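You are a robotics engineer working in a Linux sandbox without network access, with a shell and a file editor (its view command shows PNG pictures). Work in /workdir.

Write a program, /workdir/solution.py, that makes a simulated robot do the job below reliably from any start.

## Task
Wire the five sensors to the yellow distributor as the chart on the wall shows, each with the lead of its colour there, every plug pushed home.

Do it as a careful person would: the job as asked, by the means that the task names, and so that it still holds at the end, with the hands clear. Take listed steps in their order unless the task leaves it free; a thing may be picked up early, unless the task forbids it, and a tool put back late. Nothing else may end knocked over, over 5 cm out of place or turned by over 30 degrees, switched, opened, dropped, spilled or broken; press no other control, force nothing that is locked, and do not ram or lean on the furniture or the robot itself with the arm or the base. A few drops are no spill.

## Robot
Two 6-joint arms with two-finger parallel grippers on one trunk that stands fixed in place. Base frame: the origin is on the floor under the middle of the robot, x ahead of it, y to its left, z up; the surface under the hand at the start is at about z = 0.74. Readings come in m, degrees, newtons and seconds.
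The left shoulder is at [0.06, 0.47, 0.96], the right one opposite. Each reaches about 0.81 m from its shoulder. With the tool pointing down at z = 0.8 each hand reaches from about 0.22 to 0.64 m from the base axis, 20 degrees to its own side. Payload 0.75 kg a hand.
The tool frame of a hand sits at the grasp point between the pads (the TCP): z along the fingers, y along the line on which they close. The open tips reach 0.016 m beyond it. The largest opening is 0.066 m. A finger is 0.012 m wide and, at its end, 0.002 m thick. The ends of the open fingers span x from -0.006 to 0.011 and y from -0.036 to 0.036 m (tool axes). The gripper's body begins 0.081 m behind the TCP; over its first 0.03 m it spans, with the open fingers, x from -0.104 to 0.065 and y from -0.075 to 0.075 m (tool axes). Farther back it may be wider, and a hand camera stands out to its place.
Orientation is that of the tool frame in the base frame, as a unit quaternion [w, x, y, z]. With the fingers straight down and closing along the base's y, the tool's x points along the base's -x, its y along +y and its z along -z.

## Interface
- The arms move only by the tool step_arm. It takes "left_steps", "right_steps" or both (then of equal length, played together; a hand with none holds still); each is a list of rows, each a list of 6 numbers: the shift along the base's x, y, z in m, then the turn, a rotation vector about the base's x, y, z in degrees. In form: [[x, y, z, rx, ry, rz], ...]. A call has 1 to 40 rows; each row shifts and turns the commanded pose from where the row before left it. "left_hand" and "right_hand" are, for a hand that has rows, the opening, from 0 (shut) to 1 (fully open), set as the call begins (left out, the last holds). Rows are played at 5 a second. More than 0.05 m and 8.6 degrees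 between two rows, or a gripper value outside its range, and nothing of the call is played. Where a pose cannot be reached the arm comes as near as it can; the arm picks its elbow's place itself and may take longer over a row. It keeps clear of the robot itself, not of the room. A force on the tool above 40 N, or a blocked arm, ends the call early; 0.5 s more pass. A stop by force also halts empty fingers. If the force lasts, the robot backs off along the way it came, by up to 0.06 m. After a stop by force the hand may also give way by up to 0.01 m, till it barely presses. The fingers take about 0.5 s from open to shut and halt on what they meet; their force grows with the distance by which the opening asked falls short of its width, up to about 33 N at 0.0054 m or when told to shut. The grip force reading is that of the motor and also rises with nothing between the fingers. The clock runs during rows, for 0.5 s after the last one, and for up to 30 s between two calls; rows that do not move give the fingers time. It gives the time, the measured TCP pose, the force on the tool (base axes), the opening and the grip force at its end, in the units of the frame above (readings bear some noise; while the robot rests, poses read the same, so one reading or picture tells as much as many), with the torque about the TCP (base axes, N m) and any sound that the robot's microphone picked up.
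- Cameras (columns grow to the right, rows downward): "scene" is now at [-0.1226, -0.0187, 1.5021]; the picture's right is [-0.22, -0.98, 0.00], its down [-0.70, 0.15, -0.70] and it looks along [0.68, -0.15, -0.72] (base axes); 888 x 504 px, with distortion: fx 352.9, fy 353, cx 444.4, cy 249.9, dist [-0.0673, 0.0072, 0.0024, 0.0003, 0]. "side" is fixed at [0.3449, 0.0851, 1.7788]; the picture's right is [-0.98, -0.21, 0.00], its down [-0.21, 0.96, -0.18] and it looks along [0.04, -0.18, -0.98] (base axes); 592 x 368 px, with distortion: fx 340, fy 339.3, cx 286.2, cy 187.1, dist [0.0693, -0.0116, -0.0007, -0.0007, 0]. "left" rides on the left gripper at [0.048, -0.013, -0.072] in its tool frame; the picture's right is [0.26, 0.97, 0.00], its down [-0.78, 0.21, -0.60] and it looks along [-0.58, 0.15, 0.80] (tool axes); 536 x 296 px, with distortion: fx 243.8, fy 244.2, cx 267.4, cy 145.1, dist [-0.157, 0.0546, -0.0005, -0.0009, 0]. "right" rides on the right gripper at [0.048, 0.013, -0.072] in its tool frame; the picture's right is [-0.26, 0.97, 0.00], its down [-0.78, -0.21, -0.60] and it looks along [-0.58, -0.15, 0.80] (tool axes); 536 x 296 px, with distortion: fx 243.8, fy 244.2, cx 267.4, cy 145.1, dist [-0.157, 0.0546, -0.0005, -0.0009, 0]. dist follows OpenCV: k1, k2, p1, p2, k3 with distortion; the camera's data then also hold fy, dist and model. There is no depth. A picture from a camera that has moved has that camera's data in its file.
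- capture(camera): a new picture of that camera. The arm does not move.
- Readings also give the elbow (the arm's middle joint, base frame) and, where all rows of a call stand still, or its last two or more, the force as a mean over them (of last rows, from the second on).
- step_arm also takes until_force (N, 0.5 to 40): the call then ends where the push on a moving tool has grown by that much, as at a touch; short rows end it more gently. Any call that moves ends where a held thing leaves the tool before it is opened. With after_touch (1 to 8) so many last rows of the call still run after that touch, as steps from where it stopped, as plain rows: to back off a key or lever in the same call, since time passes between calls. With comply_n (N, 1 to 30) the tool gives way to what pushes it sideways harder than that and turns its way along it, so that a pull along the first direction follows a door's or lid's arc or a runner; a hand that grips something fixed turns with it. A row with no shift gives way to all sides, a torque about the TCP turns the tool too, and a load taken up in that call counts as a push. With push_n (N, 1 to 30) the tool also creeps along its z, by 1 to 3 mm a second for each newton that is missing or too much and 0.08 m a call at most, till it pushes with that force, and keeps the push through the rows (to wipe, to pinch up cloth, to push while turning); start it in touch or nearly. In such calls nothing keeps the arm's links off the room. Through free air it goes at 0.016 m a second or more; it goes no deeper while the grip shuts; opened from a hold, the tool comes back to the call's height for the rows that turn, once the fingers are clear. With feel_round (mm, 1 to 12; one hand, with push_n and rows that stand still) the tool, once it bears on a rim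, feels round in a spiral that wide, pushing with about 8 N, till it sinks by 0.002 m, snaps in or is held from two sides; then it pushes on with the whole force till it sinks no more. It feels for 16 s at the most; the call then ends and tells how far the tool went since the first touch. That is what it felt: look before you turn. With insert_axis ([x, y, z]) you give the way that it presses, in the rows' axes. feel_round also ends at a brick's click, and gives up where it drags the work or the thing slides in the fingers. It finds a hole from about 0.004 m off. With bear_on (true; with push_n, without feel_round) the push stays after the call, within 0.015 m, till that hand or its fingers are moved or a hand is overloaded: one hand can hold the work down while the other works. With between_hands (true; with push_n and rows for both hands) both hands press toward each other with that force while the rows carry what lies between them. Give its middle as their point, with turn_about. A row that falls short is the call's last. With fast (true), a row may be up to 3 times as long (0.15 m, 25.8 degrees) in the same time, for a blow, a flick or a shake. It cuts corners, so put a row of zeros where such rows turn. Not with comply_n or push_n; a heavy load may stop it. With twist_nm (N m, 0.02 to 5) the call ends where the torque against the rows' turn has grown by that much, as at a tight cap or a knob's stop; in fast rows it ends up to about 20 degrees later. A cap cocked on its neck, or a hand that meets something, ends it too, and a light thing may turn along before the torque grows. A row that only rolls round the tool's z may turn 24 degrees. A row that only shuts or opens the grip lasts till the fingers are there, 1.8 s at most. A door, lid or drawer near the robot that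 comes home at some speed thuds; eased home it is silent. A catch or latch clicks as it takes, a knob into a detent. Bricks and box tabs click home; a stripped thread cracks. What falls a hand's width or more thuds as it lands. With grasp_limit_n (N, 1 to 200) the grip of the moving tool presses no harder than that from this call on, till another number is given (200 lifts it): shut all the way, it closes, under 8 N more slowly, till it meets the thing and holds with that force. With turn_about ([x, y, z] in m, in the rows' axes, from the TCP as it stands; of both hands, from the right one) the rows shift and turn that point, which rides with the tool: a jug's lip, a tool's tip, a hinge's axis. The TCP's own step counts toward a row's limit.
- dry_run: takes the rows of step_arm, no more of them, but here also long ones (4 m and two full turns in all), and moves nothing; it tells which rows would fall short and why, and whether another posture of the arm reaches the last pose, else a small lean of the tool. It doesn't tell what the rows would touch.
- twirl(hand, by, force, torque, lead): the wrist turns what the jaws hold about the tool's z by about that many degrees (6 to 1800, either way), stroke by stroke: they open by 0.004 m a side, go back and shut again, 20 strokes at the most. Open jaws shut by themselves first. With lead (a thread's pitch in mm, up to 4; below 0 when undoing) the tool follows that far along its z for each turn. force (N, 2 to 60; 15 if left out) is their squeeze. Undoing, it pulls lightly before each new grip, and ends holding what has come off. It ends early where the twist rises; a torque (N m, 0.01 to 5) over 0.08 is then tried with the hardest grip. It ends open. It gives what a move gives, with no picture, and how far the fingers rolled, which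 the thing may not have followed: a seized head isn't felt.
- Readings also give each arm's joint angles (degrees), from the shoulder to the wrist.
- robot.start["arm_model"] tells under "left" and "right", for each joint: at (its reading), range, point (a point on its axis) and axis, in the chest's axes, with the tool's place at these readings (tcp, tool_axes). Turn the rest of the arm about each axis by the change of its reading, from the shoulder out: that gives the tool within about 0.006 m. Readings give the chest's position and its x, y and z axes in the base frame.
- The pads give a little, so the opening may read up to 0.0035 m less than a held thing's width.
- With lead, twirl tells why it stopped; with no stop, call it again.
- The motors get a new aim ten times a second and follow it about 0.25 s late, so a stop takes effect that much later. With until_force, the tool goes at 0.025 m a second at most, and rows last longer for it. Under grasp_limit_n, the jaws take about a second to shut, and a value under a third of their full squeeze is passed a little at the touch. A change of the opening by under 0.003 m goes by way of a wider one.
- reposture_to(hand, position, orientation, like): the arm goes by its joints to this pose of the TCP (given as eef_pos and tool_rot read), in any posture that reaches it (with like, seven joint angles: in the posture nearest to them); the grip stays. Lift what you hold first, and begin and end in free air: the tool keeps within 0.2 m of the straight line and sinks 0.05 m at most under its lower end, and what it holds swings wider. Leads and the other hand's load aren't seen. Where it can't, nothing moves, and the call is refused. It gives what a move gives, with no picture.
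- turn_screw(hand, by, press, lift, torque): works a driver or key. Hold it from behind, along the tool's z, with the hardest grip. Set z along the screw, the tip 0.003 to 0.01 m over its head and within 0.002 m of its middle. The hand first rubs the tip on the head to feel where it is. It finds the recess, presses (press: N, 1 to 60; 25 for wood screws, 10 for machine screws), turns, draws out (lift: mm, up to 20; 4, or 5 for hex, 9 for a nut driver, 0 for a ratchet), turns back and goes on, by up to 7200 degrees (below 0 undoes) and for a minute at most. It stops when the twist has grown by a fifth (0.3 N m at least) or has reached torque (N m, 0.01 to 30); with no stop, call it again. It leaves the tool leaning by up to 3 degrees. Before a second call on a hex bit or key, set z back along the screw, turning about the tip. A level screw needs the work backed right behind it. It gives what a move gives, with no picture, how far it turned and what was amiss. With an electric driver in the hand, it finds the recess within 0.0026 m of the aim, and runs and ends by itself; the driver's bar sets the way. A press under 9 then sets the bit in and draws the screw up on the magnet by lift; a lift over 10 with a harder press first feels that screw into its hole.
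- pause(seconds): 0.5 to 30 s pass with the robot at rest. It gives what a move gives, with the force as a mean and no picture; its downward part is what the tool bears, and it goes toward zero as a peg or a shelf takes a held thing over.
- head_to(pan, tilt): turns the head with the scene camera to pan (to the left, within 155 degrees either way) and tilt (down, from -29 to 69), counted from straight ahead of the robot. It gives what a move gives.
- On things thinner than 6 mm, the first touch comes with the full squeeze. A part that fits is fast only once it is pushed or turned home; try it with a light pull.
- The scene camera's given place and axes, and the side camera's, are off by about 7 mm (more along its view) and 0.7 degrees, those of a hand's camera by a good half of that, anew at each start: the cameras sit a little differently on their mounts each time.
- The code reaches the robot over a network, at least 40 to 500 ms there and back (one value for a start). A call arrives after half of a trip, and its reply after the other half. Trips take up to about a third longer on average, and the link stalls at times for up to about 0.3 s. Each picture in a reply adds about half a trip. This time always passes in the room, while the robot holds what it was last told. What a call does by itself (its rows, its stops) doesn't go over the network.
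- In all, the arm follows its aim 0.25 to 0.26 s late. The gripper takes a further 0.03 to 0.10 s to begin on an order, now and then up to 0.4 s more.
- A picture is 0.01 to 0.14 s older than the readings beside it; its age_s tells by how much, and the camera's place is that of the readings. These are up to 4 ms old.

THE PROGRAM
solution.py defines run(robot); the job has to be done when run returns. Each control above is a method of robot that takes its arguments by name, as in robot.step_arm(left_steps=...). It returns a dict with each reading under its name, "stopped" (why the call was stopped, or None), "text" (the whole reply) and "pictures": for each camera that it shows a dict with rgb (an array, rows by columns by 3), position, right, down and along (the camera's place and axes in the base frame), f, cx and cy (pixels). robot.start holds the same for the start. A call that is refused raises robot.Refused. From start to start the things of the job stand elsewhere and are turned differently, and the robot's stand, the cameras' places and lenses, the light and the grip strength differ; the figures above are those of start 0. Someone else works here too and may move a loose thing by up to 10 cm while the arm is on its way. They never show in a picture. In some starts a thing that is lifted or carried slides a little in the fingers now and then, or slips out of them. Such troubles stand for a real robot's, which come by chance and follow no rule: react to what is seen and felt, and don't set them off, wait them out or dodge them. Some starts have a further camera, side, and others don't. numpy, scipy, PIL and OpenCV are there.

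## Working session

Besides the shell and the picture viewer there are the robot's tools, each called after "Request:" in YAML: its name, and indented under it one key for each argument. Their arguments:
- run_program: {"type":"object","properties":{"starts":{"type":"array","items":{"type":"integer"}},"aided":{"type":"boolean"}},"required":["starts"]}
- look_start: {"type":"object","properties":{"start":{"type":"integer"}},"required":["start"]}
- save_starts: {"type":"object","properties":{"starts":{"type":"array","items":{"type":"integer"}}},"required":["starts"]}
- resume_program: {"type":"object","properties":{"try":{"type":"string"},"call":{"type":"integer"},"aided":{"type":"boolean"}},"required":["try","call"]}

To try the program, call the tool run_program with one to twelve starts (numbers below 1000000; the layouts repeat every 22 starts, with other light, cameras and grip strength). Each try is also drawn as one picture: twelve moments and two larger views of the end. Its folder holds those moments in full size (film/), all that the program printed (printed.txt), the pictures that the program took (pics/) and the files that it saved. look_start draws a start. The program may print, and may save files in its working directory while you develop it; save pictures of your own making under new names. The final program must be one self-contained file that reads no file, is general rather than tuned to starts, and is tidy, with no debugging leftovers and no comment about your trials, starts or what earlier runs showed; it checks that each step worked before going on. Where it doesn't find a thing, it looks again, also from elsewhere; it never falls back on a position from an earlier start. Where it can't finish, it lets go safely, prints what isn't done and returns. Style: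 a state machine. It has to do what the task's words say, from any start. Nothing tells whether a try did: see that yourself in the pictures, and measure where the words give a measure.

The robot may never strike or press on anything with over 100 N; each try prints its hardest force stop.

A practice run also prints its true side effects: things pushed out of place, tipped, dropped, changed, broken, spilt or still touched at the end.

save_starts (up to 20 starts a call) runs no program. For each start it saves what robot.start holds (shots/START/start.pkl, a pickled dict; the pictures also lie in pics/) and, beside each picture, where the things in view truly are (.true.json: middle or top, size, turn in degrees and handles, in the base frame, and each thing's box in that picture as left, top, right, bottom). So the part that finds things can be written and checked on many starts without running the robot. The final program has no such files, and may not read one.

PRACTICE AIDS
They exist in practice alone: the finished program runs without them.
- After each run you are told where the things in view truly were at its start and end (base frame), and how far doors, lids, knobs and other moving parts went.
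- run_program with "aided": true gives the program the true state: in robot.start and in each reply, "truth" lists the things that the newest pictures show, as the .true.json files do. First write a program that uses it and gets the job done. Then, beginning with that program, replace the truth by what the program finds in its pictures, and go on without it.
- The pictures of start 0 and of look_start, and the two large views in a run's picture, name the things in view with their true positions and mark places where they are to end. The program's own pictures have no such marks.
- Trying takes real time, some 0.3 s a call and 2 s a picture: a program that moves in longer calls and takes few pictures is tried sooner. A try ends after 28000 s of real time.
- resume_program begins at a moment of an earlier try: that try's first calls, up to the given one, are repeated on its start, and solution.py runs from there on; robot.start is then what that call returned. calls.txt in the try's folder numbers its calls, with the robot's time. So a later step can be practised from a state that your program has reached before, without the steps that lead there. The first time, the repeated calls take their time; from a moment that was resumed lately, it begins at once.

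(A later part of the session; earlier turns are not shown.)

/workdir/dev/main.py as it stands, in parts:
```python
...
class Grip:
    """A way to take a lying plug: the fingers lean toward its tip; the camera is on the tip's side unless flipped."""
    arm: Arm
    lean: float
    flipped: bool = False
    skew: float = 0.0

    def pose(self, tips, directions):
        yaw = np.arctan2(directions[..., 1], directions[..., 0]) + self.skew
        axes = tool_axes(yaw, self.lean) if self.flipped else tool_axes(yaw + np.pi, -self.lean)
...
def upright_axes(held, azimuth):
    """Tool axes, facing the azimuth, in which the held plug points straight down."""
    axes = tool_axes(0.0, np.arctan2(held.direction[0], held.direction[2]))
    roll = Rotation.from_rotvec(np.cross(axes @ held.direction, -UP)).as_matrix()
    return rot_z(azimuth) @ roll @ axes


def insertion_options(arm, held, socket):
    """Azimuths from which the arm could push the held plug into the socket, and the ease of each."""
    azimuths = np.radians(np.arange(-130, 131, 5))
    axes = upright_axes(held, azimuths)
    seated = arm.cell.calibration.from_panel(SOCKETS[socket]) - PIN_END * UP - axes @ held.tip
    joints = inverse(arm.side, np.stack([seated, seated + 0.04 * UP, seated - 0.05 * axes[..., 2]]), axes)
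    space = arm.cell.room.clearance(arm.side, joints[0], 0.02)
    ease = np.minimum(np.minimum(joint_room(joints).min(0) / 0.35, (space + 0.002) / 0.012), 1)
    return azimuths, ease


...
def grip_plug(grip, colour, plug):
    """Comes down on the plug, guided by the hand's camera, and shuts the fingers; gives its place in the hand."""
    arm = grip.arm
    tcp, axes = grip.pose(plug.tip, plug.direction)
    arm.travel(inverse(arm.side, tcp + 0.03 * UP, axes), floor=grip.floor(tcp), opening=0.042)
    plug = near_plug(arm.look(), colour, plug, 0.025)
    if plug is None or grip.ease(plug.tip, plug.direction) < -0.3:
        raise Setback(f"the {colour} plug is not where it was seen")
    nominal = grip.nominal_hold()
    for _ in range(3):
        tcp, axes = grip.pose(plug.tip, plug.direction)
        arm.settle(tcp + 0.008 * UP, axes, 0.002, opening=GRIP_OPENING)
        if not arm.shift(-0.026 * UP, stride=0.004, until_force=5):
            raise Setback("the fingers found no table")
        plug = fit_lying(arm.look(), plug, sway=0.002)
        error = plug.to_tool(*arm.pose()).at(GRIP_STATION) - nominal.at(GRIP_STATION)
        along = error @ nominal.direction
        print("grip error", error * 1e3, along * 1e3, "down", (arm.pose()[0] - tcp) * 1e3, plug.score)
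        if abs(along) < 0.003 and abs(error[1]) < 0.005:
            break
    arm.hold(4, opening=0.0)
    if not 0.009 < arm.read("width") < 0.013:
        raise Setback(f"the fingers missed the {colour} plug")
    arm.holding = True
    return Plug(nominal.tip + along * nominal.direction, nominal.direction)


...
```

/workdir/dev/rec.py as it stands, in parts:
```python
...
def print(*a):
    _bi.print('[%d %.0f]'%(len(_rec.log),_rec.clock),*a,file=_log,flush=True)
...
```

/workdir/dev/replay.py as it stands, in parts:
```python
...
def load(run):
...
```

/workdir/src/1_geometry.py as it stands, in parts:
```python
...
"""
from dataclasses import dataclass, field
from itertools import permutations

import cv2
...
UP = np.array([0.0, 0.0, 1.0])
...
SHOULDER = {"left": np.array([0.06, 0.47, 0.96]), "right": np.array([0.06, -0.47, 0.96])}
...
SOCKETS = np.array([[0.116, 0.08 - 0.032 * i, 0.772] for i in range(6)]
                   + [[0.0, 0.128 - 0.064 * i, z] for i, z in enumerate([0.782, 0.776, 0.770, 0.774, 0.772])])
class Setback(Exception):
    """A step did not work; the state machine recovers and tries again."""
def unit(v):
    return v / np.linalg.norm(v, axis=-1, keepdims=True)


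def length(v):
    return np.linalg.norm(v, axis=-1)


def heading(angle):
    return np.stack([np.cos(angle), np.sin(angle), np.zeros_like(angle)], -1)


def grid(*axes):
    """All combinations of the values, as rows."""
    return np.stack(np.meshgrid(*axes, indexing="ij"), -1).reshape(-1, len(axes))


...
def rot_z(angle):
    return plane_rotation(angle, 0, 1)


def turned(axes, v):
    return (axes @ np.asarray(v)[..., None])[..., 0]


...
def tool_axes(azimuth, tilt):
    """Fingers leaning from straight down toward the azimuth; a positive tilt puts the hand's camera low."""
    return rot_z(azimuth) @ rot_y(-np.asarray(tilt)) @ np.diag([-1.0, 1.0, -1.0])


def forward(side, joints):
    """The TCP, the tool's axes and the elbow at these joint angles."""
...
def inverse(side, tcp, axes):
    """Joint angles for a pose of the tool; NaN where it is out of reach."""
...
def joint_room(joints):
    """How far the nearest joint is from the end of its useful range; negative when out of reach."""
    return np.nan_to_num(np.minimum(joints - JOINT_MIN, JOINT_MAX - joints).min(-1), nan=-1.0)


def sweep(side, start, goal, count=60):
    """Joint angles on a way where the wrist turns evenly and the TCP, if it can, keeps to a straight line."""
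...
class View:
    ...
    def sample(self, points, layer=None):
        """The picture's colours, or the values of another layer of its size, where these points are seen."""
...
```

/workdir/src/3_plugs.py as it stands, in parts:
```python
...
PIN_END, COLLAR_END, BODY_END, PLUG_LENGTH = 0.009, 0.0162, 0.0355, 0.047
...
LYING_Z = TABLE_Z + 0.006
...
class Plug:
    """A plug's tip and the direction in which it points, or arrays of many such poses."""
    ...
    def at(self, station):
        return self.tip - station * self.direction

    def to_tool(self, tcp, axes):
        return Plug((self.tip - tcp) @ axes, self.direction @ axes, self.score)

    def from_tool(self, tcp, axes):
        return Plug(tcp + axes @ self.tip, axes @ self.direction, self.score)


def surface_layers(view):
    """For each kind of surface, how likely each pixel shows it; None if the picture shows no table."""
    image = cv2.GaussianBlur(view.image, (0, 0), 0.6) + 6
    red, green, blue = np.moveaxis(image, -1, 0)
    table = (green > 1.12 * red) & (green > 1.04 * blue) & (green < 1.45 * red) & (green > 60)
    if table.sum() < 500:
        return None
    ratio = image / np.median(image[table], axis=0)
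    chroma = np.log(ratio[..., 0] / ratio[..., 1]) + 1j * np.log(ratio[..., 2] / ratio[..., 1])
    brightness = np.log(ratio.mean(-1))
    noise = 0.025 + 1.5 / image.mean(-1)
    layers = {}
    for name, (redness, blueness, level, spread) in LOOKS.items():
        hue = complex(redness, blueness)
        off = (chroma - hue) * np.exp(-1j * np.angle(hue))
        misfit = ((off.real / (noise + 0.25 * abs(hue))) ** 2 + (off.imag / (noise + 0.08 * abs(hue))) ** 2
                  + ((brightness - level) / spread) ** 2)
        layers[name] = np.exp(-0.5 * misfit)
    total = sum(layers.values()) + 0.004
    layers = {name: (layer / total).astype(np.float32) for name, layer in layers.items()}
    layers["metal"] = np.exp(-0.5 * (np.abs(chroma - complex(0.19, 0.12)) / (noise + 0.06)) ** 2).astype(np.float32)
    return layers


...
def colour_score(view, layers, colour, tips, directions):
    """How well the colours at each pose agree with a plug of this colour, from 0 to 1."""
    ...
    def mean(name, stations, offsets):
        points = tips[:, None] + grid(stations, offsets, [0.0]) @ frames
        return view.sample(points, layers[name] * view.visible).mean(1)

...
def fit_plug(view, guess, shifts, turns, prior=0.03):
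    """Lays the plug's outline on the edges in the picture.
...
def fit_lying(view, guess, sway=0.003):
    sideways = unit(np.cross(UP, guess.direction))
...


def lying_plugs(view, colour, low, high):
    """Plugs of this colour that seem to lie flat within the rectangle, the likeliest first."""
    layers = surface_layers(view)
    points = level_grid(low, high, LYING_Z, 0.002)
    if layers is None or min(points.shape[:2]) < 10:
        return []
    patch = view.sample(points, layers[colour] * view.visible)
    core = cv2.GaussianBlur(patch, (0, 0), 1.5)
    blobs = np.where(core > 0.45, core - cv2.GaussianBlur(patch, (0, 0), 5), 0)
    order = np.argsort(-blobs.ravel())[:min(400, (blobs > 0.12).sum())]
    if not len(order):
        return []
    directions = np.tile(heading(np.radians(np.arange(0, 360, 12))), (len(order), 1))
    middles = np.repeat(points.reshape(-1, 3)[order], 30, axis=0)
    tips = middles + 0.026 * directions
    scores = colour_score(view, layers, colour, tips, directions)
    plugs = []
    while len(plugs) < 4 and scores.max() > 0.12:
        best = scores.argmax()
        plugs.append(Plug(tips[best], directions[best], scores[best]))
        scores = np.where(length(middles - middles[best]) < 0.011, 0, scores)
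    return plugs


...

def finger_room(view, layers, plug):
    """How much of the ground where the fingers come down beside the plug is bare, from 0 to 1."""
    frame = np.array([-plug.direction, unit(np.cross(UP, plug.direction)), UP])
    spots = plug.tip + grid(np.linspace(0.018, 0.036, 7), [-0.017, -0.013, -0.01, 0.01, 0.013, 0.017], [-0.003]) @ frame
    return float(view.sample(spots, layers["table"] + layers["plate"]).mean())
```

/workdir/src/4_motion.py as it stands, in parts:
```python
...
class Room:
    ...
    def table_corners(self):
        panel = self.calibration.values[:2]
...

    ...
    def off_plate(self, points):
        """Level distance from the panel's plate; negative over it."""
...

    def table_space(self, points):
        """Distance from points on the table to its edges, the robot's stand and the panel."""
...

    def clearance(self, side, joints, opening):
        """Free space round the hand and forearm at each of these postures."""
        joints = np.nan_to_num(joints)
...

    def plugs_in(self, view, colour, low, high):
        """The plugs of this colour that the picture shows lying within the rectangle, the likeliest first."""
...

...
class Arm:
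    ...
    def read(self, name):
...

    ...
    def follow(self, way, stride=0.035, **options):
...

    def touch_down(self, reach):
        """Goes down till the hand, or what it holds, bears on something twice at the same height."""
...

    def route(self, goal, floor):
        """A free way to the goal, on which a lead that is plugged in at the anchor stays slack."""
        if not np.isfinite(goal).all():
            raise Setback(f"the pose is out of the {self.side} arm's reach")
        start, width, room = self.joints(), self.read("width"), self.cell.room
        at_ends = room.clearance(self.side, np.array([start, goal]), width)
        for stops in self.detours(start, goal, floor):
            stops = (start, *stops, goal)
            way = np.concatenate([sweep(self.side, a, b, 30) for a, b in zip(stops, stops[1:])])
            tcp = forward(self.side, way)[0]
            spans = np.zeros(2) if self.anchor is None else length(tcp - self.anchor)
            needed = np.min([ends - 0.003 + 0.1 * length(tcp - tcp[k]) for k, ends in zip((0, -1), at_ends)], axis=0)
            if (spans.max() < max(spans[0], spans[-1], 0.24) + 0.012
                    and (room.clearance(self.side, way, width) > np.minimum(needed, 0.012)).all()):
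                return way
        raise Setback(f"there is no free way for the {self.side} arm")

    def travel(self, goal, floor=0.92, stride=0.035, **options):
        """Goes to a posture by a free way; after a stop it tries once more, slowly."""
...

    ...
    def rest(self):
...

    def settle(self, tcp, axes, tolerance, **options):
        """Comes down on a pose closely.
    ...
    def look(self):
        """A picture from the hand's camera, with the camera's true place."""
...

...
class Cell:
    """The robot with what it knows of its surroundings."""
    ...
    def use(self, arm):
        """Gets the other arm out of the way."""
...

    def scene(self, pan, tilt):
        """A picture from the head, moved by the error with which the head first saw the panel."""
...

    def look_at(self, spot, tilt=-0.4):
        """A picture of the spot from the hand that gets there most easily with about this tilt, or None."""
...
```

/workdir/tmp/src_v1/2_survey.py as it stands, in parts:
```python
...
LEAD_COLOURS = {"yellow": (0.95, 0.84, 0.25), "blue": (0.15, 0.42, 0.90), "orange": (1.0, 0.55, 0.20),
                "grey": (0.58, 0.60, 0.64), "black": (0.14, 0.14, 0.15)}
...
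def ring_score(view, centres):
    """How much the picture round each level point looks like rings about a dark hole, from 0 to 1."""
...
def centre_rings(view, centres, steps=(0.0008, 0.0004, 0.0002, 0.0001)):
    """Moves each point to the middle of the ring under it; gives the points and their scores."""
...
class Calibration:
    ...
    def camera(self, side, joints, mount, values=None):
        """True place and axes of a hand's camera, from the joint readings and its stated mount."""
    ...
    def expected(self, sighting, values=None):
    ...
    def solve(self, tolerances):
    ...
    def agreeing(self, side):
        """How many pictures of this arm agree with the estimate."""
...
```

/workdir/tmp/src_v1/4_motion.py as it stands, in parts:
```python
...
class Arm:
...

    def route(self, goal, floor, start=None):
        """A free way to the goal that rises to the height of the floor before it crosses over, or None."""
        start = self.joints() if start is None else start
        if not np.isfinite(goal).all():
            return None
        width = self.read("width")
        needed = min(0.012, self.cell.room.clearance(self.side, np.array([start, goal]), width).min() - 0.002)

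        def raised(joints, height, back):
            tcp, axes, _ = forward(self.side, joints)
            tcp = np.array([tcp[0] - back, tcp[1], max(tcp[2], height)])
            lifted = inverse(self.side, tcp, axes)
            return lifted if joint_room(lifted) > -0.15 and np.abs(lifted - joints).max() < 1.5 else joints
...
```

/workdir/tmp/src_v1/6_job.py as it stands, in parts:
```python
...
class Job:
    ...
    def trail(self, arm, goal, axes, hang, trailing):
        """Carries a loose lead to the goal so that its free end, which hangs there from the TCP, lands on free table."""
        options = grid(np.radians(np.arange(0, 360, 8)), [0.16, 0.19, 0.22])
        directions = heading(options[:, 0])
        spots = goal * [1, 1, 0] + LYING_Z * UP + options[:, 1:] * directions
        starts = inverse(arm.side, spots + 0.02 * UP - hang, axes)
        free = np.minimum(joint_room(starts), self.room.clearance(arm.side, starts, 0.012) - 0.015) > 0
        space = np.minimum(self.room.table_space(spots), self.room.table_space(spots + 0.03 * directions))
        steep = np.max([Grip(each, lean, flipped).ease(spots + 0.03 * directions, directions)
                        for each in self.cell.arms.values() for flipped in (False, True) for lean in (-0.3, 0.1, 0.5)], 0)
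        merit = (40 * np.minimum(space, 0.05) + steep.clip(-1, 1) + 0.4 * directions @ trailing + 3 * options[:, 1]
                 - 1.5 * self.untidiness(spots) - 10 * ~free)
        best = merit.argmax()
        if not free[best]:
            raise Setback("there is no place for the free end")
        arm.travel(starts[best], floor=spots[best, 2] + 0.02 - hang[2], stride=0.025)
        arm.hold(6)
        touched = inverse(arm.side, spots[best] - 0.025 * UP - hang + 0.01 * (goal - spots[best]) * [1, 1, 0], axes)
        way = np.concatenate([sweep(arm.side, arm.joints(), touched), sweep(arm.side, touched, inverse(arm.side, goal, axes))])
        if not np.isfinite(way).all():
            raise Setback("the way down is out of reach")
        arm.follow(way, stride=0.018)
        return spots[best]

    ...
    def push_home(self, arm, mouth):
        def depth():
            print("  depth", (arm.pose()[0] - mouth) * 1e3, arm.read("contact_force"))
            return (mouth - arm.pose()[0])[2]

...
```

```bash
cd /workdir && cat > src/5_skills.py <<'EOF'


# ---------------------------------------------------------------- handling plugs

SLANT = np.radians(42)
GRIP_STATION = 0.0245
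FINGER_END = np.array([0.0, 0.0, 0.016])
GRIP_OPENING = 0.026
CAGE_OPENING = 0.019
SEAT_DEPTH = 0.01
DOWNWARD = [0, 0, -1]


@dataclass
class Grip:
    """A way to take a lying plug: the fingers lean toward its tip; the camera is on the tip's side unless flipped."""
    arm: Arm
    lean: float = SLANT
    flipped: bool = False
    skew: float = 0.0

    def pose(self, plugs):
        yaw = np.arctan2(plugs.direction[..., 1], plugs.direction[..., 0]) + self.skew
        axes = tool_axes(yaw, self.lean) if self.flipped else tool_axes(yaw + np.pi, -self.lean)
        finger_end = plugs.at(GRIP_STATION) + 0.006 * (abs(np.sin(self.lean)) - 1) * UP
        return finger_end - axes @ FINGER_END, axes

    def joints(self, plugs, height=0.0):
        tcp, axes = self.pose(plugs)
        return inverse(self.arm.side, tcp + height * UP, axes)

    def ease(self, plugs):
        """How comfortably the arm can grip there and lift again, up to 1; negative where it can't."""
        joints = np.stack([self.joints(plugs), self.joints(plugs, 0.05)])
        ease = np.array(np.minimum(joint_room(joints).min(0) / 0.25, 1))
        reached = ease > -0.5
        space = self.arm.cell.room.clearance(self.arm.side, joints[:, reached], GRIP_OPENING).min(0)
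        ease[reached] = np.minimum(ease[reached], (space - 0.001) / 0.008)
        return ease.clip(-1, 1)

    def squared(self):
        return replace(self, skew=0.0)

    def aim(self):
        """Where a plug that lies flat is in the tool's axes when the fingers are about to shut."""
        plug = Plug(np.zeros(3), heading(0.0))
        return plug.to_tool(*self.squared().pose(plug))

    def hold(self):
        """Where the plug is held: the squeeze draws it a little deeper between the fingers."""
        aim = self.aim()
        return Plug(aim.tip + 0.005 * (UP @ self.squared().pose(Plug(np.zeros(3), heading(0.0)))[1]), aim.direction)


def upright_axes(held, azimuth):
    """Tool axes, facing the azimuth, in which the held plug points straight down."""
    axes = tool_axes(0.0, np.arctan2(held.direction[0], held.direction[2]))
    roll = Rotation.from_rotvec(np.cross(axes @ held.direction, -UP)).as_matrix()
    return rot_z(azimuth) @ roll @ axes


def insertion_options(arm, held, socket):
    """Azimuths from which the arm could push the held plug into the socket, and the ease of each."""
    room = arm.cell.room
    azimuths = np.radians(np.arange(-130, 131, 5))
    axes = upright_axes(held, azimuths)
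    seated = room.socket(socket) - SEAT_DEPTH * UP - axes @ held.tip
    joints = inverse(arm.side, np.stack([seated, seated + 0.04 * UP, seated - 0.05 * axes[..., 2]]), axes)
    space = room.clearance(arm.side, joints[0], 0.016)
    return azimuths, np.minimum(np.minimum(joint_room(joints).min(0) / 0.35, (space + 0.003) / 0.016), 1)


def plug_near(cell, view, colour, expected, within):
    """The plug of this colour that the picture shows near the expected one."""
    middle = expected.at(GRIP_STATION)
    found = cell.room.plugs_in(view, colour, middle - within - 0.025, middle + within + 0.025)
    guesses = [expected] + [plug for plug in found[:2] if length(plug.at(GRIP_STATION) - middle) < within]
    plugs = [fit_lying(view, guess) for guess in guesses]
    layers = surface_layers(view)
    tints = [colour_score(view, layers, colour, plug.tip[None], plug.direction[None])[0] for plug in plugs]
    print("near", [(round(float(plug.score), 2), round(float(tint), 2)) for plug, tint in zip(plugs, tints)])
    best = np.argmax([plug.score + 2 * tint for plug, tint in zip(plugs, tints)])
    if tints[best] < 0.15:
        raise Setback(f"the {colour} plug is not where it was expected")
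    return plugs[best]


def approach_plug(grip, colour, plug):
    """Brings the open fingers just over the plug, guided by the hand's camera; gives the plug as seen last."""
    arm = grip.arm
    for _ in range(3):
        nearby = length((arm.pose()[0] - plug.tip)[:2]) < 0.07
        arm.travel(grip.joints(plug, 0.03), floor=0.79 if nearby else 0.91, opening=0.042)
        before, plug = plug, plug_near(arm.cell, arm.look(), colour, plug, 0.06)
        if grip.ease(plug) < -0.4:
            raise Setback(f"the {colour} plug lies awkwardly for this grip")
        if length(plug.tip - before.tip) < 0.02:
            break
    tcp, axes = grip.pose(plug)
    arm.settle(tcp + 0.008 * UP, axes, 0.002, opening=GRIP_OPENING)
    return plug


def shut_on_plug(grip, colour, plug):
    """Sets the fingers down beside the plug, checks by sight and shuts them; gives the plug's place in the hand."""
    arm, aim = grip.arm, grip.aim()
    for last in (False, False, True):
        arm.touch_down(0.026)
        plug = plug_near(arm.cell, arm.look(), colour, plug, 0.03)
        seen = plug.to_tool(*arm.pose())
        error = seen.at(GRIP_STATION) - aim.at(GRIP_STATION)
        along, above = error @ aim.direction, -(arm.pose()[1] @ error)[2]
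        askew = abs(np.arcsin(seen.direction[1]))
        print("grip error", np.array([along, error[1], above]) * 1e3, np.degrees(askew), np.degrees(plug.direction[2]))
        if last or (abs(along) < 0.003 and abs(error[1]) < 0.005 and above < 0.004 and askew < 0.65):
            break
        tcp, axes = grip.pose(plug)
        arm.settle(tcp + 0.006 * UP, axes, 0.002)
    arm.hold(4, opening=0.0)
    print("width", arm.read("width"))
    if not 0.009 < arm.read("width") < 0.013:
        raise Setback(f"the fingers missed the {colour} plug")
    arm.holding = True
    direction = unit(seen.direction * [1, 0, 1])
    return Plug(grip.hold().at(GRIP_STATION) + (GRIP_STATION + along) * direction, direction)


def held_plug(arm, held):
    """Where the plug sits in the fingers now, allowing that it has slid or turned since it was held so."""
    view = arm.look()
    tcp, axes = arm.pose()

    def fit(guess, doubt):
        across = np.cross(axes[:, 1], guess.direction)
        return fit_plug(view, guess, [doubt * guess.direction, doubt * across, 0.0007 * axes[:, 1]],
                        [40 * doubt * axes[:, 1], 0.015 * across])

    guess = held.from_tool(tcp, axes)
    fits = [fit(Plug(guess.at(slide), guess.direction), 0.004) for slide in (0.0, -0.007, 0.007)]
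    return fit(max(fits, key=lambda plug: plug.score - 10 * length(plug.tip - guess.tip)), 0.002).to_tool(tcp, axes)


def panel_shift(view, sockets):
    """By how much the sockets are seen off their places, and which of them show as empty."""
    steps = 0.001 * grid(np.arange(-8, 9), np.arange(-8, 9), [0])
    scores = ring_score(view, sockets[:, None] + steps) - 10 * length(steps)
    centres, scores = centre_rings(view, sockets + steps[scores.argmax(1)])
    shown = (scores > 0.45) & (length(sockets - view.position) < 0.34)
    rays = unit(centres - view.position)
    across = np.eye(3) - rays[:, :, None] * rays[:, None]
    errors = 0.003 * length(sockets - view.position)
    shift = np.zeros(3)
    for tolerance in (0.004, 0.0015, 0.0007):
        misses = length(turned(across, centres - sockets - shift))
        weighted = across * (shown / (1 + (misses / tolerance) ** 2) ** 2 / errors ** 2)[:, None, None]
        prior = np.diag(np.array([0.003, 0.003, 0.0015]) ** -2)
        shift = np.linalg.solve(weighted.sum(0) + prior, turned(weighted, centres - sockets).sum(0))
    return shift, shown & (misses < 0.0015)


def line_up(arm, held, axes, socket):
    """The TCP at which the held plug's tip is at the socket's mouth, by a look from just over it."""
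    sockets = arm.cell.room.socket(slice(None))
    mouth = sockets[socket] - axes @ held.tip
    for height in (0.009, 0.006):
        arm.settle(mouth + height * UP, axes, 0.002)
        shift, shown = panel_shift(arm.look(), sockets)
        print("low look", shift * 1e3, np.flatnonzero(shown))
        mouth = sockets[socket] + shift - axes @ held.tip
        if shown[socket]:
            break
    return mouth


def push_home(arm, mouth):
    """Lowers the held plug into the socket, feels for the hole and pushes; tells whether the plug snapped in."""
    sounds, first = arm.cell.sounds, len(arm.cell.sounds)

    def depth():
        offset = mouth - arm.pose()[0]
        print("  depth", -offset * 1e3, arm.read("contact_force"))
        return offset[2] if length(offset[:2]) < 0.007 else -np.inf

    depth()
    arm.shift(-0.016 * UP, stride=0.003, until_force=5)
    if depth() < 0.0025:
        arm.hold(3, push_n=8, feel_round=4, insert_axis=DOWNWARD)
    reached = depth()
    if reached > 0.0015 and ("snap" not in sounds[first:] or reached < SEAT_DEPTH - 0.0005):
        arm.hold(3, push_n=18, feel_round=2, insert_axis=DOWNWARD)
    return sounds[first:][-1:] == ["snap"] and depth() > SEAT_DEPTH / 2


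def grip_standing(arm, socket, azimuth):
    """Takes a plug that stands in its socket in the slanted grip; gives its place in the hand, or None."""
    held = Grip(arm).hold()
    axes = upright_axes(held, azimuth)
    tcp = arm.cell.room.socket(socket) - SEAT_DEPTH * UP - axes @ held.tip
    arm.travel(inverse(arm.side, tcp - 0.05 * axes[:, 2], axes), opening=GRIP_OPENING)
    arm.settle(tcp - 0.012 * axes[:, 2], axes, 0.002)
    arm.shift(tcp - arm.pose()[0], stride=0.004)
    arm.hold(4, opening=0.0)
    arm.holding = 0.009 < arm.read("width") < 0.013
    return held if arm.holding else None


def let_go(arm, retreat):
    arm.holding, arm.anchor = False, None
    arm.hold(3, opening=GRIP_OPENING)
    arm.shift(retreat, stride=0.012)


def lower_onto(grip, place, floor):
    """Takes the held plug to a place on the table and goes down there till it bears."""
    tcp, axes = grip.pose(place)
    grip.arm.travel(grip.joints(place, 0.04), floor=floor, stride=0.025)
    grip.arm.settle(tcp + 0.02 * UP, axes, 0.005)
    grip.arm.shift(-0.034 * UP, stride=0.004, until_force=5)


def trail(arm, start, goal):
    """Lifts a loose lead so that it hangs from the start posture, sets its free plug down and goes on to the goal."""
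    tcp, axes, _ = forward(arm.side, start)
    arm.travel(start, floor=tcp[2] + 0.08, stride=0.025)
    arm.hold(6)
    onward = (forward(arm.side, goal)[0] - tcp) * [1, 1, 0]
    touched = inverse(arm.side, tcp - 0.05 * UP + 0.05 * onward, axes)
    if not np.isfinite(touched).all():
        raise Setback("the way down is out of reach")
    way = arm.route(goal, 0.0, start=touched)
    arm.follow(np.concatenate([sweep(arm.side, arm.joints(), touched), way]), stride=0.018)
EOF
cat > src/6_plan.py <<'EOF'


# ---------------------------------------------------------------- choosing places and grips

class Planner:
    """Judges grips and places for one lead, from a picture of the table.  Each setback adds chance to its choices."""

    def __init__(self, cell, view, layers, colour, setbacks):
        self.cell, self.room, self.view = cell, cell.room, view
        self.clutter = cv2.GaussianBlur((1 - layers["table"] - layers[colour]).clip(0, 1) * view.visible, (0, 0), 1.0)
        self.setbacks = setbacks
        self.random = np.random.default_rng(setbacks)

    def chance(self, *shape):
        return min(0.12 * self.setbacks, 0.5) * self.random.standard_normal(shape)

    def best(self, places):
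        """The best of the scored places, or None if there are none."""
        return places[(places.score + self.chance(len(places.score))).argmax()] if len(places.score) else None

    def inserters(self, socket):
        """The arms that can push a plug into the socket, with their ease."""
        eases = {arm: insertion_options(arm, Grip(arm).hold(), socket)[1].max() for arm in self.cell.arms.values()}
        return {arm: ease for arm, ease in eases.items() if ease > min(0.25, max(eases.values()) - 0.01)}

    def places(self, middles, yaws):
        """Plugs lying at these points, scored by the bare table round them."""
        directions = heading(yaws)
        middles = np.c_[middles[:, :2], np.full(len(middles), LYING_Z)]
        places = Plug(middles + GRIP_STATION * directions, directions)
        space = np.min([self.room.table_space(places.at(station)) for station in (0.0, PLUG_LENGTH)], axis=0)
        around = middles[:, None] + 0.0075 * grid(np.arange(-3, 4), np.arange(-3, 4), [0])
        untidiness = np.minimum(4 * self.view.sample(around, self.clutter).mean(-1), 1)
        places.score = 40 * np.minimum(space - 0.025, 0) - 1.2 * untidiness
        return places

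    def table_places(self, anchor):
        """Places all over the table, or within the reach of a lead that is plugged in at the anchor."""
        low, high = self.room.table_corners()
        step, turn = (0.03, 20) if anchor is None else (0.015, 15)
        options = grid(np.arange(0.225, high[0], step), np.arange(low[1], high[1], step), np.radians(range(0, 360, turn)))
        usable = self.room.table_space(options) > 0.02
        if anchor is not None:
            usable &= length(options[:, :2] - self.room.socket(anchor)[:2]) < 0.21
        return self.places(options[usable], options[usable, 2])

    @staticmethod
    def strain(places, point):
        """How much cable it takes from each plug to the point, and by what angle it bends on the way."""
        offset = (point - places.at(PLUG_LENGTH)) * [1, 1, 0]
        bend = np.arccos(np.clip(-(unit(offset) * places.direction).sum(-1), -1, 1))
        return length(offset) + 0.03 * (bend - np.sin(bend)), bend

    def prospects(self, places, socket):
        """How well plugs that come to lie about so could be taken to the socket."""
        return np.max([worth * np.mean([Grip(arm, lean, skew=skew).ease(places) for skew in (-0.3, 0.3)], axis=0)
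                       + min(ease, 0.6) for arm, ease in self.inserters(socket).items()
                       for lean, worth in ((SLANT, 2.0), (0.44, 1.3), (0.09, 1.3))], axis=0)

    def landings(self, first, second):
        """Where the free plug could be laid on the way to the first socket, scored for its own way to the second."""
        yaws, radii = grid(np.radians(range(0, 360, 8)), [0.12, 0.15, 0.175]).T
        places = self.places(self.room.socket(first) + radii[:, None] * heading(yaws), yaws)
        places.score += self.prospects(places, second) + 3 * radii
        return places

    def hanging(self, arm, spots, axes, hang):
        """Postures from which the free plug hangs just over the spots, and whether they are free."""
        joints = inverse(arm.side, spots + 0.02 * UP - hang, axes)
        return joints, np.minimum(joint_room(joints), self.room.clearance(arm.side, joints, 0.012) - 0.015) > 0

    def landing(self, arm, held, azimuth, first, second):
        """The best landing for the free plug and the posture from which to let it down."""
        places = self.landings(first, second)
        turns = np.radians([0, -25, 25, -50, 50])[:, None]
        joints, free = self.hanging(arm, places.at(-0.015), upright_axes(held, azimuth + turns),
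                                    0.04 * heading(azimuth + turns) - 0.28 * UP)
        if not free.any():
            raise Setback("there is no place for the free plug")
        merits = places.score + self.chance(len(places.score)) - 0.3 * np.abs(turns) - 99 * ~free
        turn, place = np.unravel_index(merits.argmax(), merits.shape)
        return places[place], joints[turn, place]

    def reachable(self, places, grip, joints):
        """Those places that the grip can reach, scored also by its ease and by how far the joints have to turn."""
        ease = grip.ease(places)
        places = places[ease > 0.1]
        places.score += ease[ease > 0.1] - 0.15 * np.abs(grip.joints(places) - joints).max(-1)
        return places

    def reseating_place(self, arm, joints, anchor, rest):
        """Where the arm can lay its plug and take it again at a slant; the lead's other end is at the rest."""
        places = self.reachable(self.table_places(anchor), Grip(arm), joints)
        needed, bend = self.strain(places, rest)
        places.score -= 0.4 * bend + (3 if anchor is None else 15) * np.maximum(needed - 0.15, 0)
        return self.best(places if anchor is None else places[needed < 0.205])

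    def handing_place(self, grip, joints, anchor, socket):
        """Where the grip can leave its plug for a better grip."""
        places = self.table_places(anchor)
        if anchor is None:
            behind = places.at(0.25)
            tcp, axes = grip.pose(places)
            free = self.hanging(grip.arm, behind, axes, -0.055 * places.direction - 0.325 * UP)[1]
            over_plate = self.room.off_plate(behind) < 0.02
            places.score += free + np.where(over_plate, -0.5, 30 * np.minimum(self.room.table_space(behind) - 0.02, 0))
        else:
            needed, bend = self.strain(places, self.room.socket(anchor))
            places.score -= bend
            places = places[(needed < 0.165) & (bend < 0.9)]
        places = self.reachable(places, grip, joints)
        places = places[np.argsort(-places.score)[:500]]
        prospects = self.prospects(places, socket)
        places.score += 1.5 * prospects
        return self.best(places[prospects > 0.4])

    def grips(self, plugs, socket):
        """Possible grips as (plug, grip, what has to follow), the best first."""
        inserters, options = self.inserters(socket), []
        for plug, arm, flipped, lean, skew in product(plugs, self.cell.arms.values(), (False, True),
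                                                      (SLANT, 0.44, 0.09, -0.35, -0.66), (0, -0.25, 0.25, -0.48, 0.48)):
            grip = Grip(arm, lean, flipped, skew)
            ease = grip.ease(plug)
            if ease > 0.05:
                suits = arm in inserters and not flipped and lean > 0
                then, worth = ("carry", 2.4) if suits and lean == SLANT else ("reseat", 1.4) if suits else ("hand on", 0)
                merit = worth + min(ease, 0.8) + suits * min(inserters.get(arm, 0), 0.6) + 2 * plug.score
                options.append((merit - 1.8 * abs(skew) - 0.4 * abs(lean - 0.5) + self.chance(), plug, grip, then))
        return [option[1:] for option in sorted(options, key=lambda option: -option[0])]
EOF
git mv 2>/dev/null; rm src/6_job.py; cat > src/7_job.py <<'EOF'


# ---------------------------------------------------------------- the job

MOST_STEPS = 450
MOST_SETBACKS = 40


class Job:
    """The state machine.  Each state does one step, checks it and gives the next state."""

    def __init__(self, robot):
        self.cell = Cell(robot)
        self.wiring = {}
        self.setbacks = Counter()
        self.colour = self.planner = None
        self.socket = self.anchor = None    # where the plug in hand goes, and where the lead's other plug is in
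        self.spots, self.plugs = [], []     # where to look for the lead's free plugs, and those found
        self.plug = self.grip = self.then = None
        self.held = self.azimuth = self.other_end = None
        self.doubted = []                   # sockets whose plugs may have come loose

    def run(self):
        state = self.survey
        for _ in range(MOST_STEPS):
            try:
                state = state()
            except Setback as setback:
                print(f"Setback: {setback}.")
                self.setbacks[self.colour] += 1
                state = self.recover
            if state is None or sum(self.setbacks.values()) > MOST_SETBACKS:
                break
        self.free_hands()
        for colour in LEAD_COLOURS:
            if not self.wiring or self.open_ends(colour):
                print(f"Not done: the {colour} lead is not plugged in at both ends.")

    # Helpers

    @property
    def room(self):
        return self.cell.room

    @property
    def arm(self):
        return self.grip.arm

    def open_ends(self, colour):
        return [socket for socket in self.wiring[colour] if socket not in self.room.plugged]

    def aim_at(self, socket):
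        other, = set(self.wiring[self.colour]) - {socket}
        self.socket, self.anchor = socket, other if other in self.room.plugged else None

    def search_from(self, hints):
        """Sets the search going: first where the free plugs are thought to be, then all over the table."""
        low, high = self.room.table_corners()
        spots = grid([0.26, high[0] - 0.09], np.linspace(low[1] + 0.14, high[1] - 0.11, 6), [LYING_Z])
        if self.anchor is not None:
            spots = spots[length(spots - self.room.socket(self.anchor)) < 0.33]
        centre = hints[0] if hints else self.room.socket(self.socket)
        self.spots = hints + sorted(spots, key=lambda spot: length(spot - centre))
        return self.find

    def take_standing(self, socket):
        """Grips the plug in a socket, which from then on counts as open; tells whether a plug was there."""
        self.colour = self.room.plugged.pop(socket)
        self.aim_at(socket)
        try:
            options = [(ease - 0.25 * abs(azimuth) + self.planner.chance(), azimuth, arm) for arm in self.cell.arms.values()
                       for azimuth, ease in zip(*insertion_options(arm, Grip(arm).hold(), socket))]
            _, self.azimuth, arm = max(options, key=lambda option: option[0])
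            self.grip = Grip(arm)
            self.cell.use(arm)
            self.held = grip_standing(arm, socket, self.azimuth)
        except Setback:
            self.room.plugged[socket] = self.colour
            raise
        if self.held is None:
            let_go(arm, -0.05 * arm.pose()[1][:, 2])
        return self.held is not None

    def free_hands(self):
        """Lays down what is held, opens the hands and takes them out of the way, as far as that goes."""
        for arm in self.cell.arms.values() if self.room else ():
            if arm.holding:
                with suppress(Setback):
                    place = self.planner.reseating_place(arm, arm.joints(), self.anchor, self.other_end)
                    if place is None:
                        arm.touch_down(0.3)
                    else:
                        lower_onto(Grip(arm), place, 0.9)
            with suppress(Setback):
                if arm.read("width") < 0.05 or arm.pose()[0][2] < 0.85:
                    let_go(arm, 0.03 * (UP - arm.pose()[1][:, 2]))
                arm.rest()

    # States

    def survey(self):
        self.wiring = self.cell.survey()
        return self.calibrate

    def calibrate(self):
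        for arm in sorted(self.cell.arms.values(), key=lambda arm: length(SHOULDER[arm.side] - self.room.socket(8))):
            if self.cell.calibration.agreeing(arm.side) < 5:
                self.cell.calibrate(arm)
        return self.choose

    def choose(self):
        """Takes up the lead that is half done, or else the one with the best prospects, and picks its next socket."""
        waiting = [colour for colour in self.wiring if self.open_ends(colour)]
        if not waiting or "pop" in self.cell.sounds:
            return self.inspect
        self.cell.use(None)
        view = self.cell.scene(-6, 48)
        layers = surface_layers(view)
        options = []
        for colour in waiting:
            planner = Planner(self.cell, view, layers, colour, self.setbacks[colour])
            hints = self.cell.room.traces(self.cell.copy_of(view), layers, colour)
            for socket in self.open_ends(colour):
                other, = set(self.wiring[colour]) - {socket}
                merit = 6.0 if other in self.room.plugged else planner.first_merit(socket, other, hints)
                options.append((merit - 0.7 * self.setbacks[colour] + planner.chance(), colour, socket, planner, hints))
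        print("options", [(o[1], o[2], round(float(o[0]), 2)) for o in options])
        _, self.colour, socket, self.planner, hints = max(options, key=lambda option: option[0])
        self.aim_at(socket)
        if self.anchor is not None and self.setbacks[self.colour] % 5 == 4:
            return self.unplug
        return self.search_from(hints)

    def find(self):
        """Looks for the lead's free plugs at the next spot, with a hand's camera."""
        if not self.spots:
            if self.anchor is not None:
                return self.unplug
            raise Setback(f"no plug of the {self.colour} lead is found where it can be gripped")
        spot = self.spots.pop(0)
        view = self.cell.look_at(spot, -0.4 + self.planner.chance())
        plugs = [] if view is None else self.room.plugs_in(view, self.colour, spot - 0.17, spot + 0.17)
        print("seen", spot[:2], [(plug.at(GRIP_STATION)[:2], round(float(plug.score), 2)) for plug in plugs])
        least = max(0.25, 0.5 - 0.06 * self.setbacks[self.colour])
        plugs = [plug for plug in plugs if plug.score > max(least, 0.7 * plugs[0].score)]
        self.plugs = [fit_lying(view, plug) for plug in plugs[:len(self.open_ends(self.colour))]]
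        for plug in self.plugs:
            plug.score = finger_room(view, plug)
        return self.plan if self.plugs else self.find

    def plan(self):
        """Chooses a plug and a grip: a slanted one if it can be had, else one that leads to it."""
        for self.plug, self.grip, then in self.planner.grips(self.plugs, self.socket)[:12]:
            joints = self.grip.joints(self.plug)
            self.other_end = self.plug.at(0.15) if self.anchor is None else self.room.socket(self.anchor)
            if then == "carry":
                self.then = self.carry
            elif then == "reseat" and self.planner.reseating_place(self.arm, joints, self.anchor, self.other_end):
                self.then = self.reseat
            elif self.planner.handing_place(self.grip.squared(), joints, self.anchor, self.socket):
                self.then = self.hand_on
            else:
                continue
            return self.take
        return self.find

    def take(self):
        print("take", self.arm.side, np.degrees([self.grip.lean, self.grip.skew]), self.grip.flipped, self.plug, self.then.__name__)
        self.cell.use(self.arm)
        self.plug = approach_plug(self.grip, self.colour, self.plug)
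        self.held = shut_on_plug(self.grip, self.colour, self.plug)
        self.grip = self.grip.squared()
        self.tether()
        return self.then

    def tether(self):
        self.arm.anchor = None if self.anchor is None else self.room.socket(self.anchor) + 0.037 * UP

    def reseat(self):
        """Lays the plug down with the hand at a slant, lets it fall flat between the fingers and grips it again."""
        place = self.planner.reseating_place(self.arm, self.arm.joints(), self.anchor, self.other_end)
        if place is None:
            raise Setback(f"there is no place to grip the {self.colour} plug anew")
        print("reseat at", place)
        self.grip = Grip(self.arm)
        self.planner.setbacks += 1
        lower_onto(self.grip, place, 0.82 if length(place.tip - self.arm.pose()[0]) < 0.1 else 0.9)
        self.arm.holding = False
        self.arm.hold(3, opening=CAGE_OPENING)
        self.held = shut_on_plug(self.grip, self.colour, place)
        return self.carry

    def hand_on(self):
        """Leaves the plug where the other arm, or another grip, can take it."""
        place = self.planner.handing_place(self.grip, self.arm.joints(), self.anchor, self.socket)
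        if place is None:
            raise Setback(f"there is no place to leave the {self.colour} plug")
        print("hand on at", place)
        self.planner.setbacks += 1
        floor = 0.9
        if self.anchor is None:
            start, free = self.planner.hanging(self.arm, place.at(0.25), self.grip.pose(place)[1],
                                               -0.055 * place.direction - 0.325 * UP)
            if free:
                trail(self.arm, start, self.grip.joints(place, 0.04))
                floor = 0.0
        lower_onto(self.grip, place, floor)
        let_go(self.arm, 0.04 * UP)
        return self.search_from([place.at(GRIP_STATION)])

    def carry(self):
        """Takes the held plug, turned upright, over its socket."""
        azimuths, ease = insertion_options(self.arm, self.held, self.socket)
        axes = upright_axes(self.held, azimuths)
        goals = inverse(self.arm.side, self.room.socket(self.socket) + 0.03 * UP - axes @ self.held.tip, axes)
        turn = np.nan_to_num(np.abs(goals - self.arm.joints()).max(-1))
        best = (ease - 0.1 * turn - 0.2 * np.abs(azimuths - self.planner.chance())).argmax()
        self.azimuth = azimuths[best]
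        print("carry", np.degrees(self.azimuth), ease[best], np.degrees(goals[best] - self.arm.joints()))
        if ease[best] < -0.3:
            return self.reseat
        if self.anchor is None:
            second, = set(self.wiring[self.colour]) - {self.socket}
            place, start = self.planner.landing(self.arm, self.held, self.azimuth, self.socket, second)
            print("landing", place)
            trail(self.arm, start, goals[best])
            self.other_end = place.at(GRIP_STATION)
        else:
            self.arm.travel(goals[best], floor=0.9, stride=0.025)
        return self.insert

    def insert(self):
        """Sets the pin over the hole by sight, feels for it if need be, and pushes till the plug snaps in."""
        for _ in range(4):
            self.held = held_plug(self.arm, self.held)
            azimuths, ease = insertion_options(self.arm, self.held, self.socket)
            best = (np.minimum(ease, 0.3) - 0.8 * np.abs(azimuths - self.azimuth)).argmax()
            print("hover", self.held.tip * 1e3, self.held.direction, self.held.score, np.degrees(azimuths[best]), ease[best])
            if ease[best] < -0.3 or not 0.016 < (self.held.tip - Grip(self.arm).hold().at(GRIP_STATION)) @ self.held.direction < 0.035:
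                self.planner.setbacks += 1
                return self.reseat
            self.azimuth = azimuths[best]
            axes = upright_axes(self.held, self.azimuth)
            mouth = line_up(self.arm, self.held, axes, self.socket)
            self.arm.settle(mouth + 0.004 * UP, axes, 0.0008)
            if push_home(self.arm, mouth):
                return self.release
            self.arm.shift((mouth[2] + 0.03 - self.arm.pose()[0][2]) * UP, stride=0.008)
        raise Setback(f"the {self.colour} plug doesn't go in")

    def release(self):
        self.room.plugged[self.socket] = self.colour
        let_go(self.arm, -0.05 * self.arm.pose()[1][:, 2])
        self.arm.shift(0.04 * UP)
        if not self.open_ends(self.colour):
            return self.press if self.doubted else self.choose
        self.aim_at(*self.open_ends(self.colour))
        return self.search_from([self.other_end])

    def unplug(self):
        """Pulls the plugged end out again, so that the lead can be lifted and its free plug laid anew."""
        self.setbacks[self.colour] += 1
        self.planner.setbacks += 1
        if not self.take_standing(self.anchor):
            return self.choose
        self.other_end = self.room.socket(self.socket)
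        heard = len(self.cell.sounds)
        self.arm.shift(0.035 * UP, stride=0.004)
        del self.cell.sounds[heard:]
        return self.carry

    def inspect(self):
        """Looks at the panel from two sides; a socket whose hole shows has lost its plug."""
        popped = "pop" in self.cell.sounds
        self.cell.sounds.clear()
        empty = np.zeros(len(SOCKETS), bool)
        for offset, tilt in ((0.05, -0.5), (-0.05, -0.2)):
            view = self.cell.look_at(self.room.socket(8) + [0.06, offset, 0], tilt)
            if view is not None:
                empty |= panel_shift(view, self.room.socket(slice(None)))[1]
        lost = [socket for socket in self.room.plugged if empty[socket]]
        print("empty", np.flatnonzero(empty), "lost", lost)
        for socket in lost:
            del self.room.plugged[socket]
        if popped and not lost:
            self.doubted = list(self.room.plugged)
            return self.press
        return self.choose if any(map(self.open_ends, self.wiring)) else None

    def press(self):
        """Pushes a doubted plug home again."""
        socket = self.doubted.pop()
        if socket in self.room.plugged and self.take_standing(socket):
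            self.room.plugged[socket] = self.colour
            self.arm.hold(3, push_n=18, feel_round=2, insert_axis=DOWNWARD)
            let_go(self.arm, -0.05 * self.arm.pose()[1][:, 2])
        return self.press if self.doubted else self.choose

    def recover(self):
        self.free_hands()
        if not self.wiring:
            return self.survey
        return self.calibrate


def run(robot):
    Job(robot).run()
EOF
python - <<'EOF'
def sub(path, old, new):
    s=open(path).read(); assert s.count(old)==1,(path,old,s.count(old)); open(path,'w').write(s.replace(old,new))
sub('/workdir/src/1_geometry.py','''from dataclasses import dataclass, field
from itertools import permutations
''','''from collections import Counter
from contextlib import suppress
from copy import deepcopy
from dataclasses import dataclass, field, replace
from itertools import permutations, product
''')
sub('/workdir/src/4_motion.py','''    def route(self, goal, floor):''','''    def route(self, goal, floor, start=None):''')
sub('/workdir/src/4_motion.py','''        start, width, room = self.joints(), self.read("width"), self.cell.room
''','''        start = self.joints() if start is None else start
        width, room = self.read("width"), self.cell.room
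''')
sub('/workdir/src/3_plugs.py','''def finger_room(view, layers, plug):
    """How much of the ground where the fingers come down beside the plug is bare, from 0 to 1."""
''','''def finger_room(view, plug):
    """How much of the ground where the fingers come down beside the plug is bare, from 0 to 1."""
    layers = surface_layers(view)
''')
sub('/workdir/src/3_plugs.py','''    """For each kind of surface, how likely each pixel shows it; None if the picture shows no table."""''','''    """For each kind of surface, how likely each pixel shows it."""''')
sub('/workdir/src/3_plugs.py','''    if table.sum() < 500:
        return None
''','''    if table.sum() < 300:
        raise Setback("the picture shows too little of the table to tell colours by")
''')
sub('/workdir/src/3_plugs.py','''    if layers is None or min(points.shape[:2]) < 10:''','''    if min(points.shape[:2]) < 10:''')
sub('/workdir/src/7_job.py','self.cell.room.traces(self.cell.copy_of(view), layers, colour)','self.room.traces(deepcopy(view), colour)')
EOF
ls runs/*/pics/*scene.png | head -40; python - <<'EOF'
import pickle
d=pickle.load(open('/workdir/shots/3/start.pkl','rb')); print(d.keys(), d['pictures'].keys())
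EOF
ls shots/3 shots/3/pics
```

```text
runs/003_start0/pics/000_scene.png
runs/003_start0/pics/005_scene.png
runs/003_start0/pics/017_scene.png
runs/004_start0/pics/000_scene.png
runs/004_start0/pics/005_scene.png
runs/005_start0/pics/000_scene.png
runs/005_start0/pics/013_scene.png
runs/005_start0/pics/016_scene.png
runs/005_start0/pics/019_scene.png
runs/005_start0/pics/021_scene.png
runs/005_start0/pics/023_scene.png
runs/005_start0/pics/025_scene.png
runs/005_start0/pics/027_scene.png
runs/005_start0/pics/029_scene.png
runs/005_start0/pics/031_scene.png
runs/006_start0/pics/000_scene.png
runs/006_start0/pics/005_scene.png
runs/006_start1/pics/000_scene.png
runs/006_start1/pics/005_scene.png
runs/006_start18/pics/000_scene.png
runs/006_start18/pics/005_scene.png
runs/007_start0/pics/000_scene.png
runs/007_start0/pics/005_scene.png
runs/007_start0/pics/041_scene.png
runs/007_start1/pics/000_scene.png
runs/007_start1/pics/005_scene.png
runs/007_start1/pics/036_scene.png
runs/008_start0/pics/000_scene.png
runs/008_start0/pics/005_scene.png
runs/008_start0/pics/007_scene.png
runs/008_start18/pics/000_scene.png
runs/008_start18/pics/005_scene.png
runs/008_start18/pics/007_scene.png
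runs/009_start0/pics/000_scene.png
runs/009_start0/pics/005_scene.png
runs/009_start0/pics/073_scene.png
runs/009_start0/pics/080_scene.png
runs/009_start1/pics/000_scene.png
runs/009_start1/pics/005_scene.png
runs/009_start1/pics/065_scene.png
dict_keys(['stopped', 'text', 'clock', 'left_eef_pos', 'left_tool_rot', 'left_contact_force', 'left_wrist_torque', 'left_width', 'left_gripper_force', 'left_joint angles', 'left_elbow', 'right_eef_pos', 'right_tool_rot', 'right_contact_force', 'right_wrist_torque', 'right_width', 'right_gripper_force', 'right_joint angles', 'right_elbow', 'chest position', 'chest axes', 'head pan, tilt', 'pictures', 'arm_model']) dict_keys(['scene', 'right', 'left', 'side'])
shots/3:
pics
start.pkl

shots/3/pics:
000_left.json
000_left.png
000_left.true.json
000_right.json
000_right.png
000_right.true.json
000_scene.json
000_scene.png
000_scene.true.json
000_side.json
000_side.png
000_side.true.json
```

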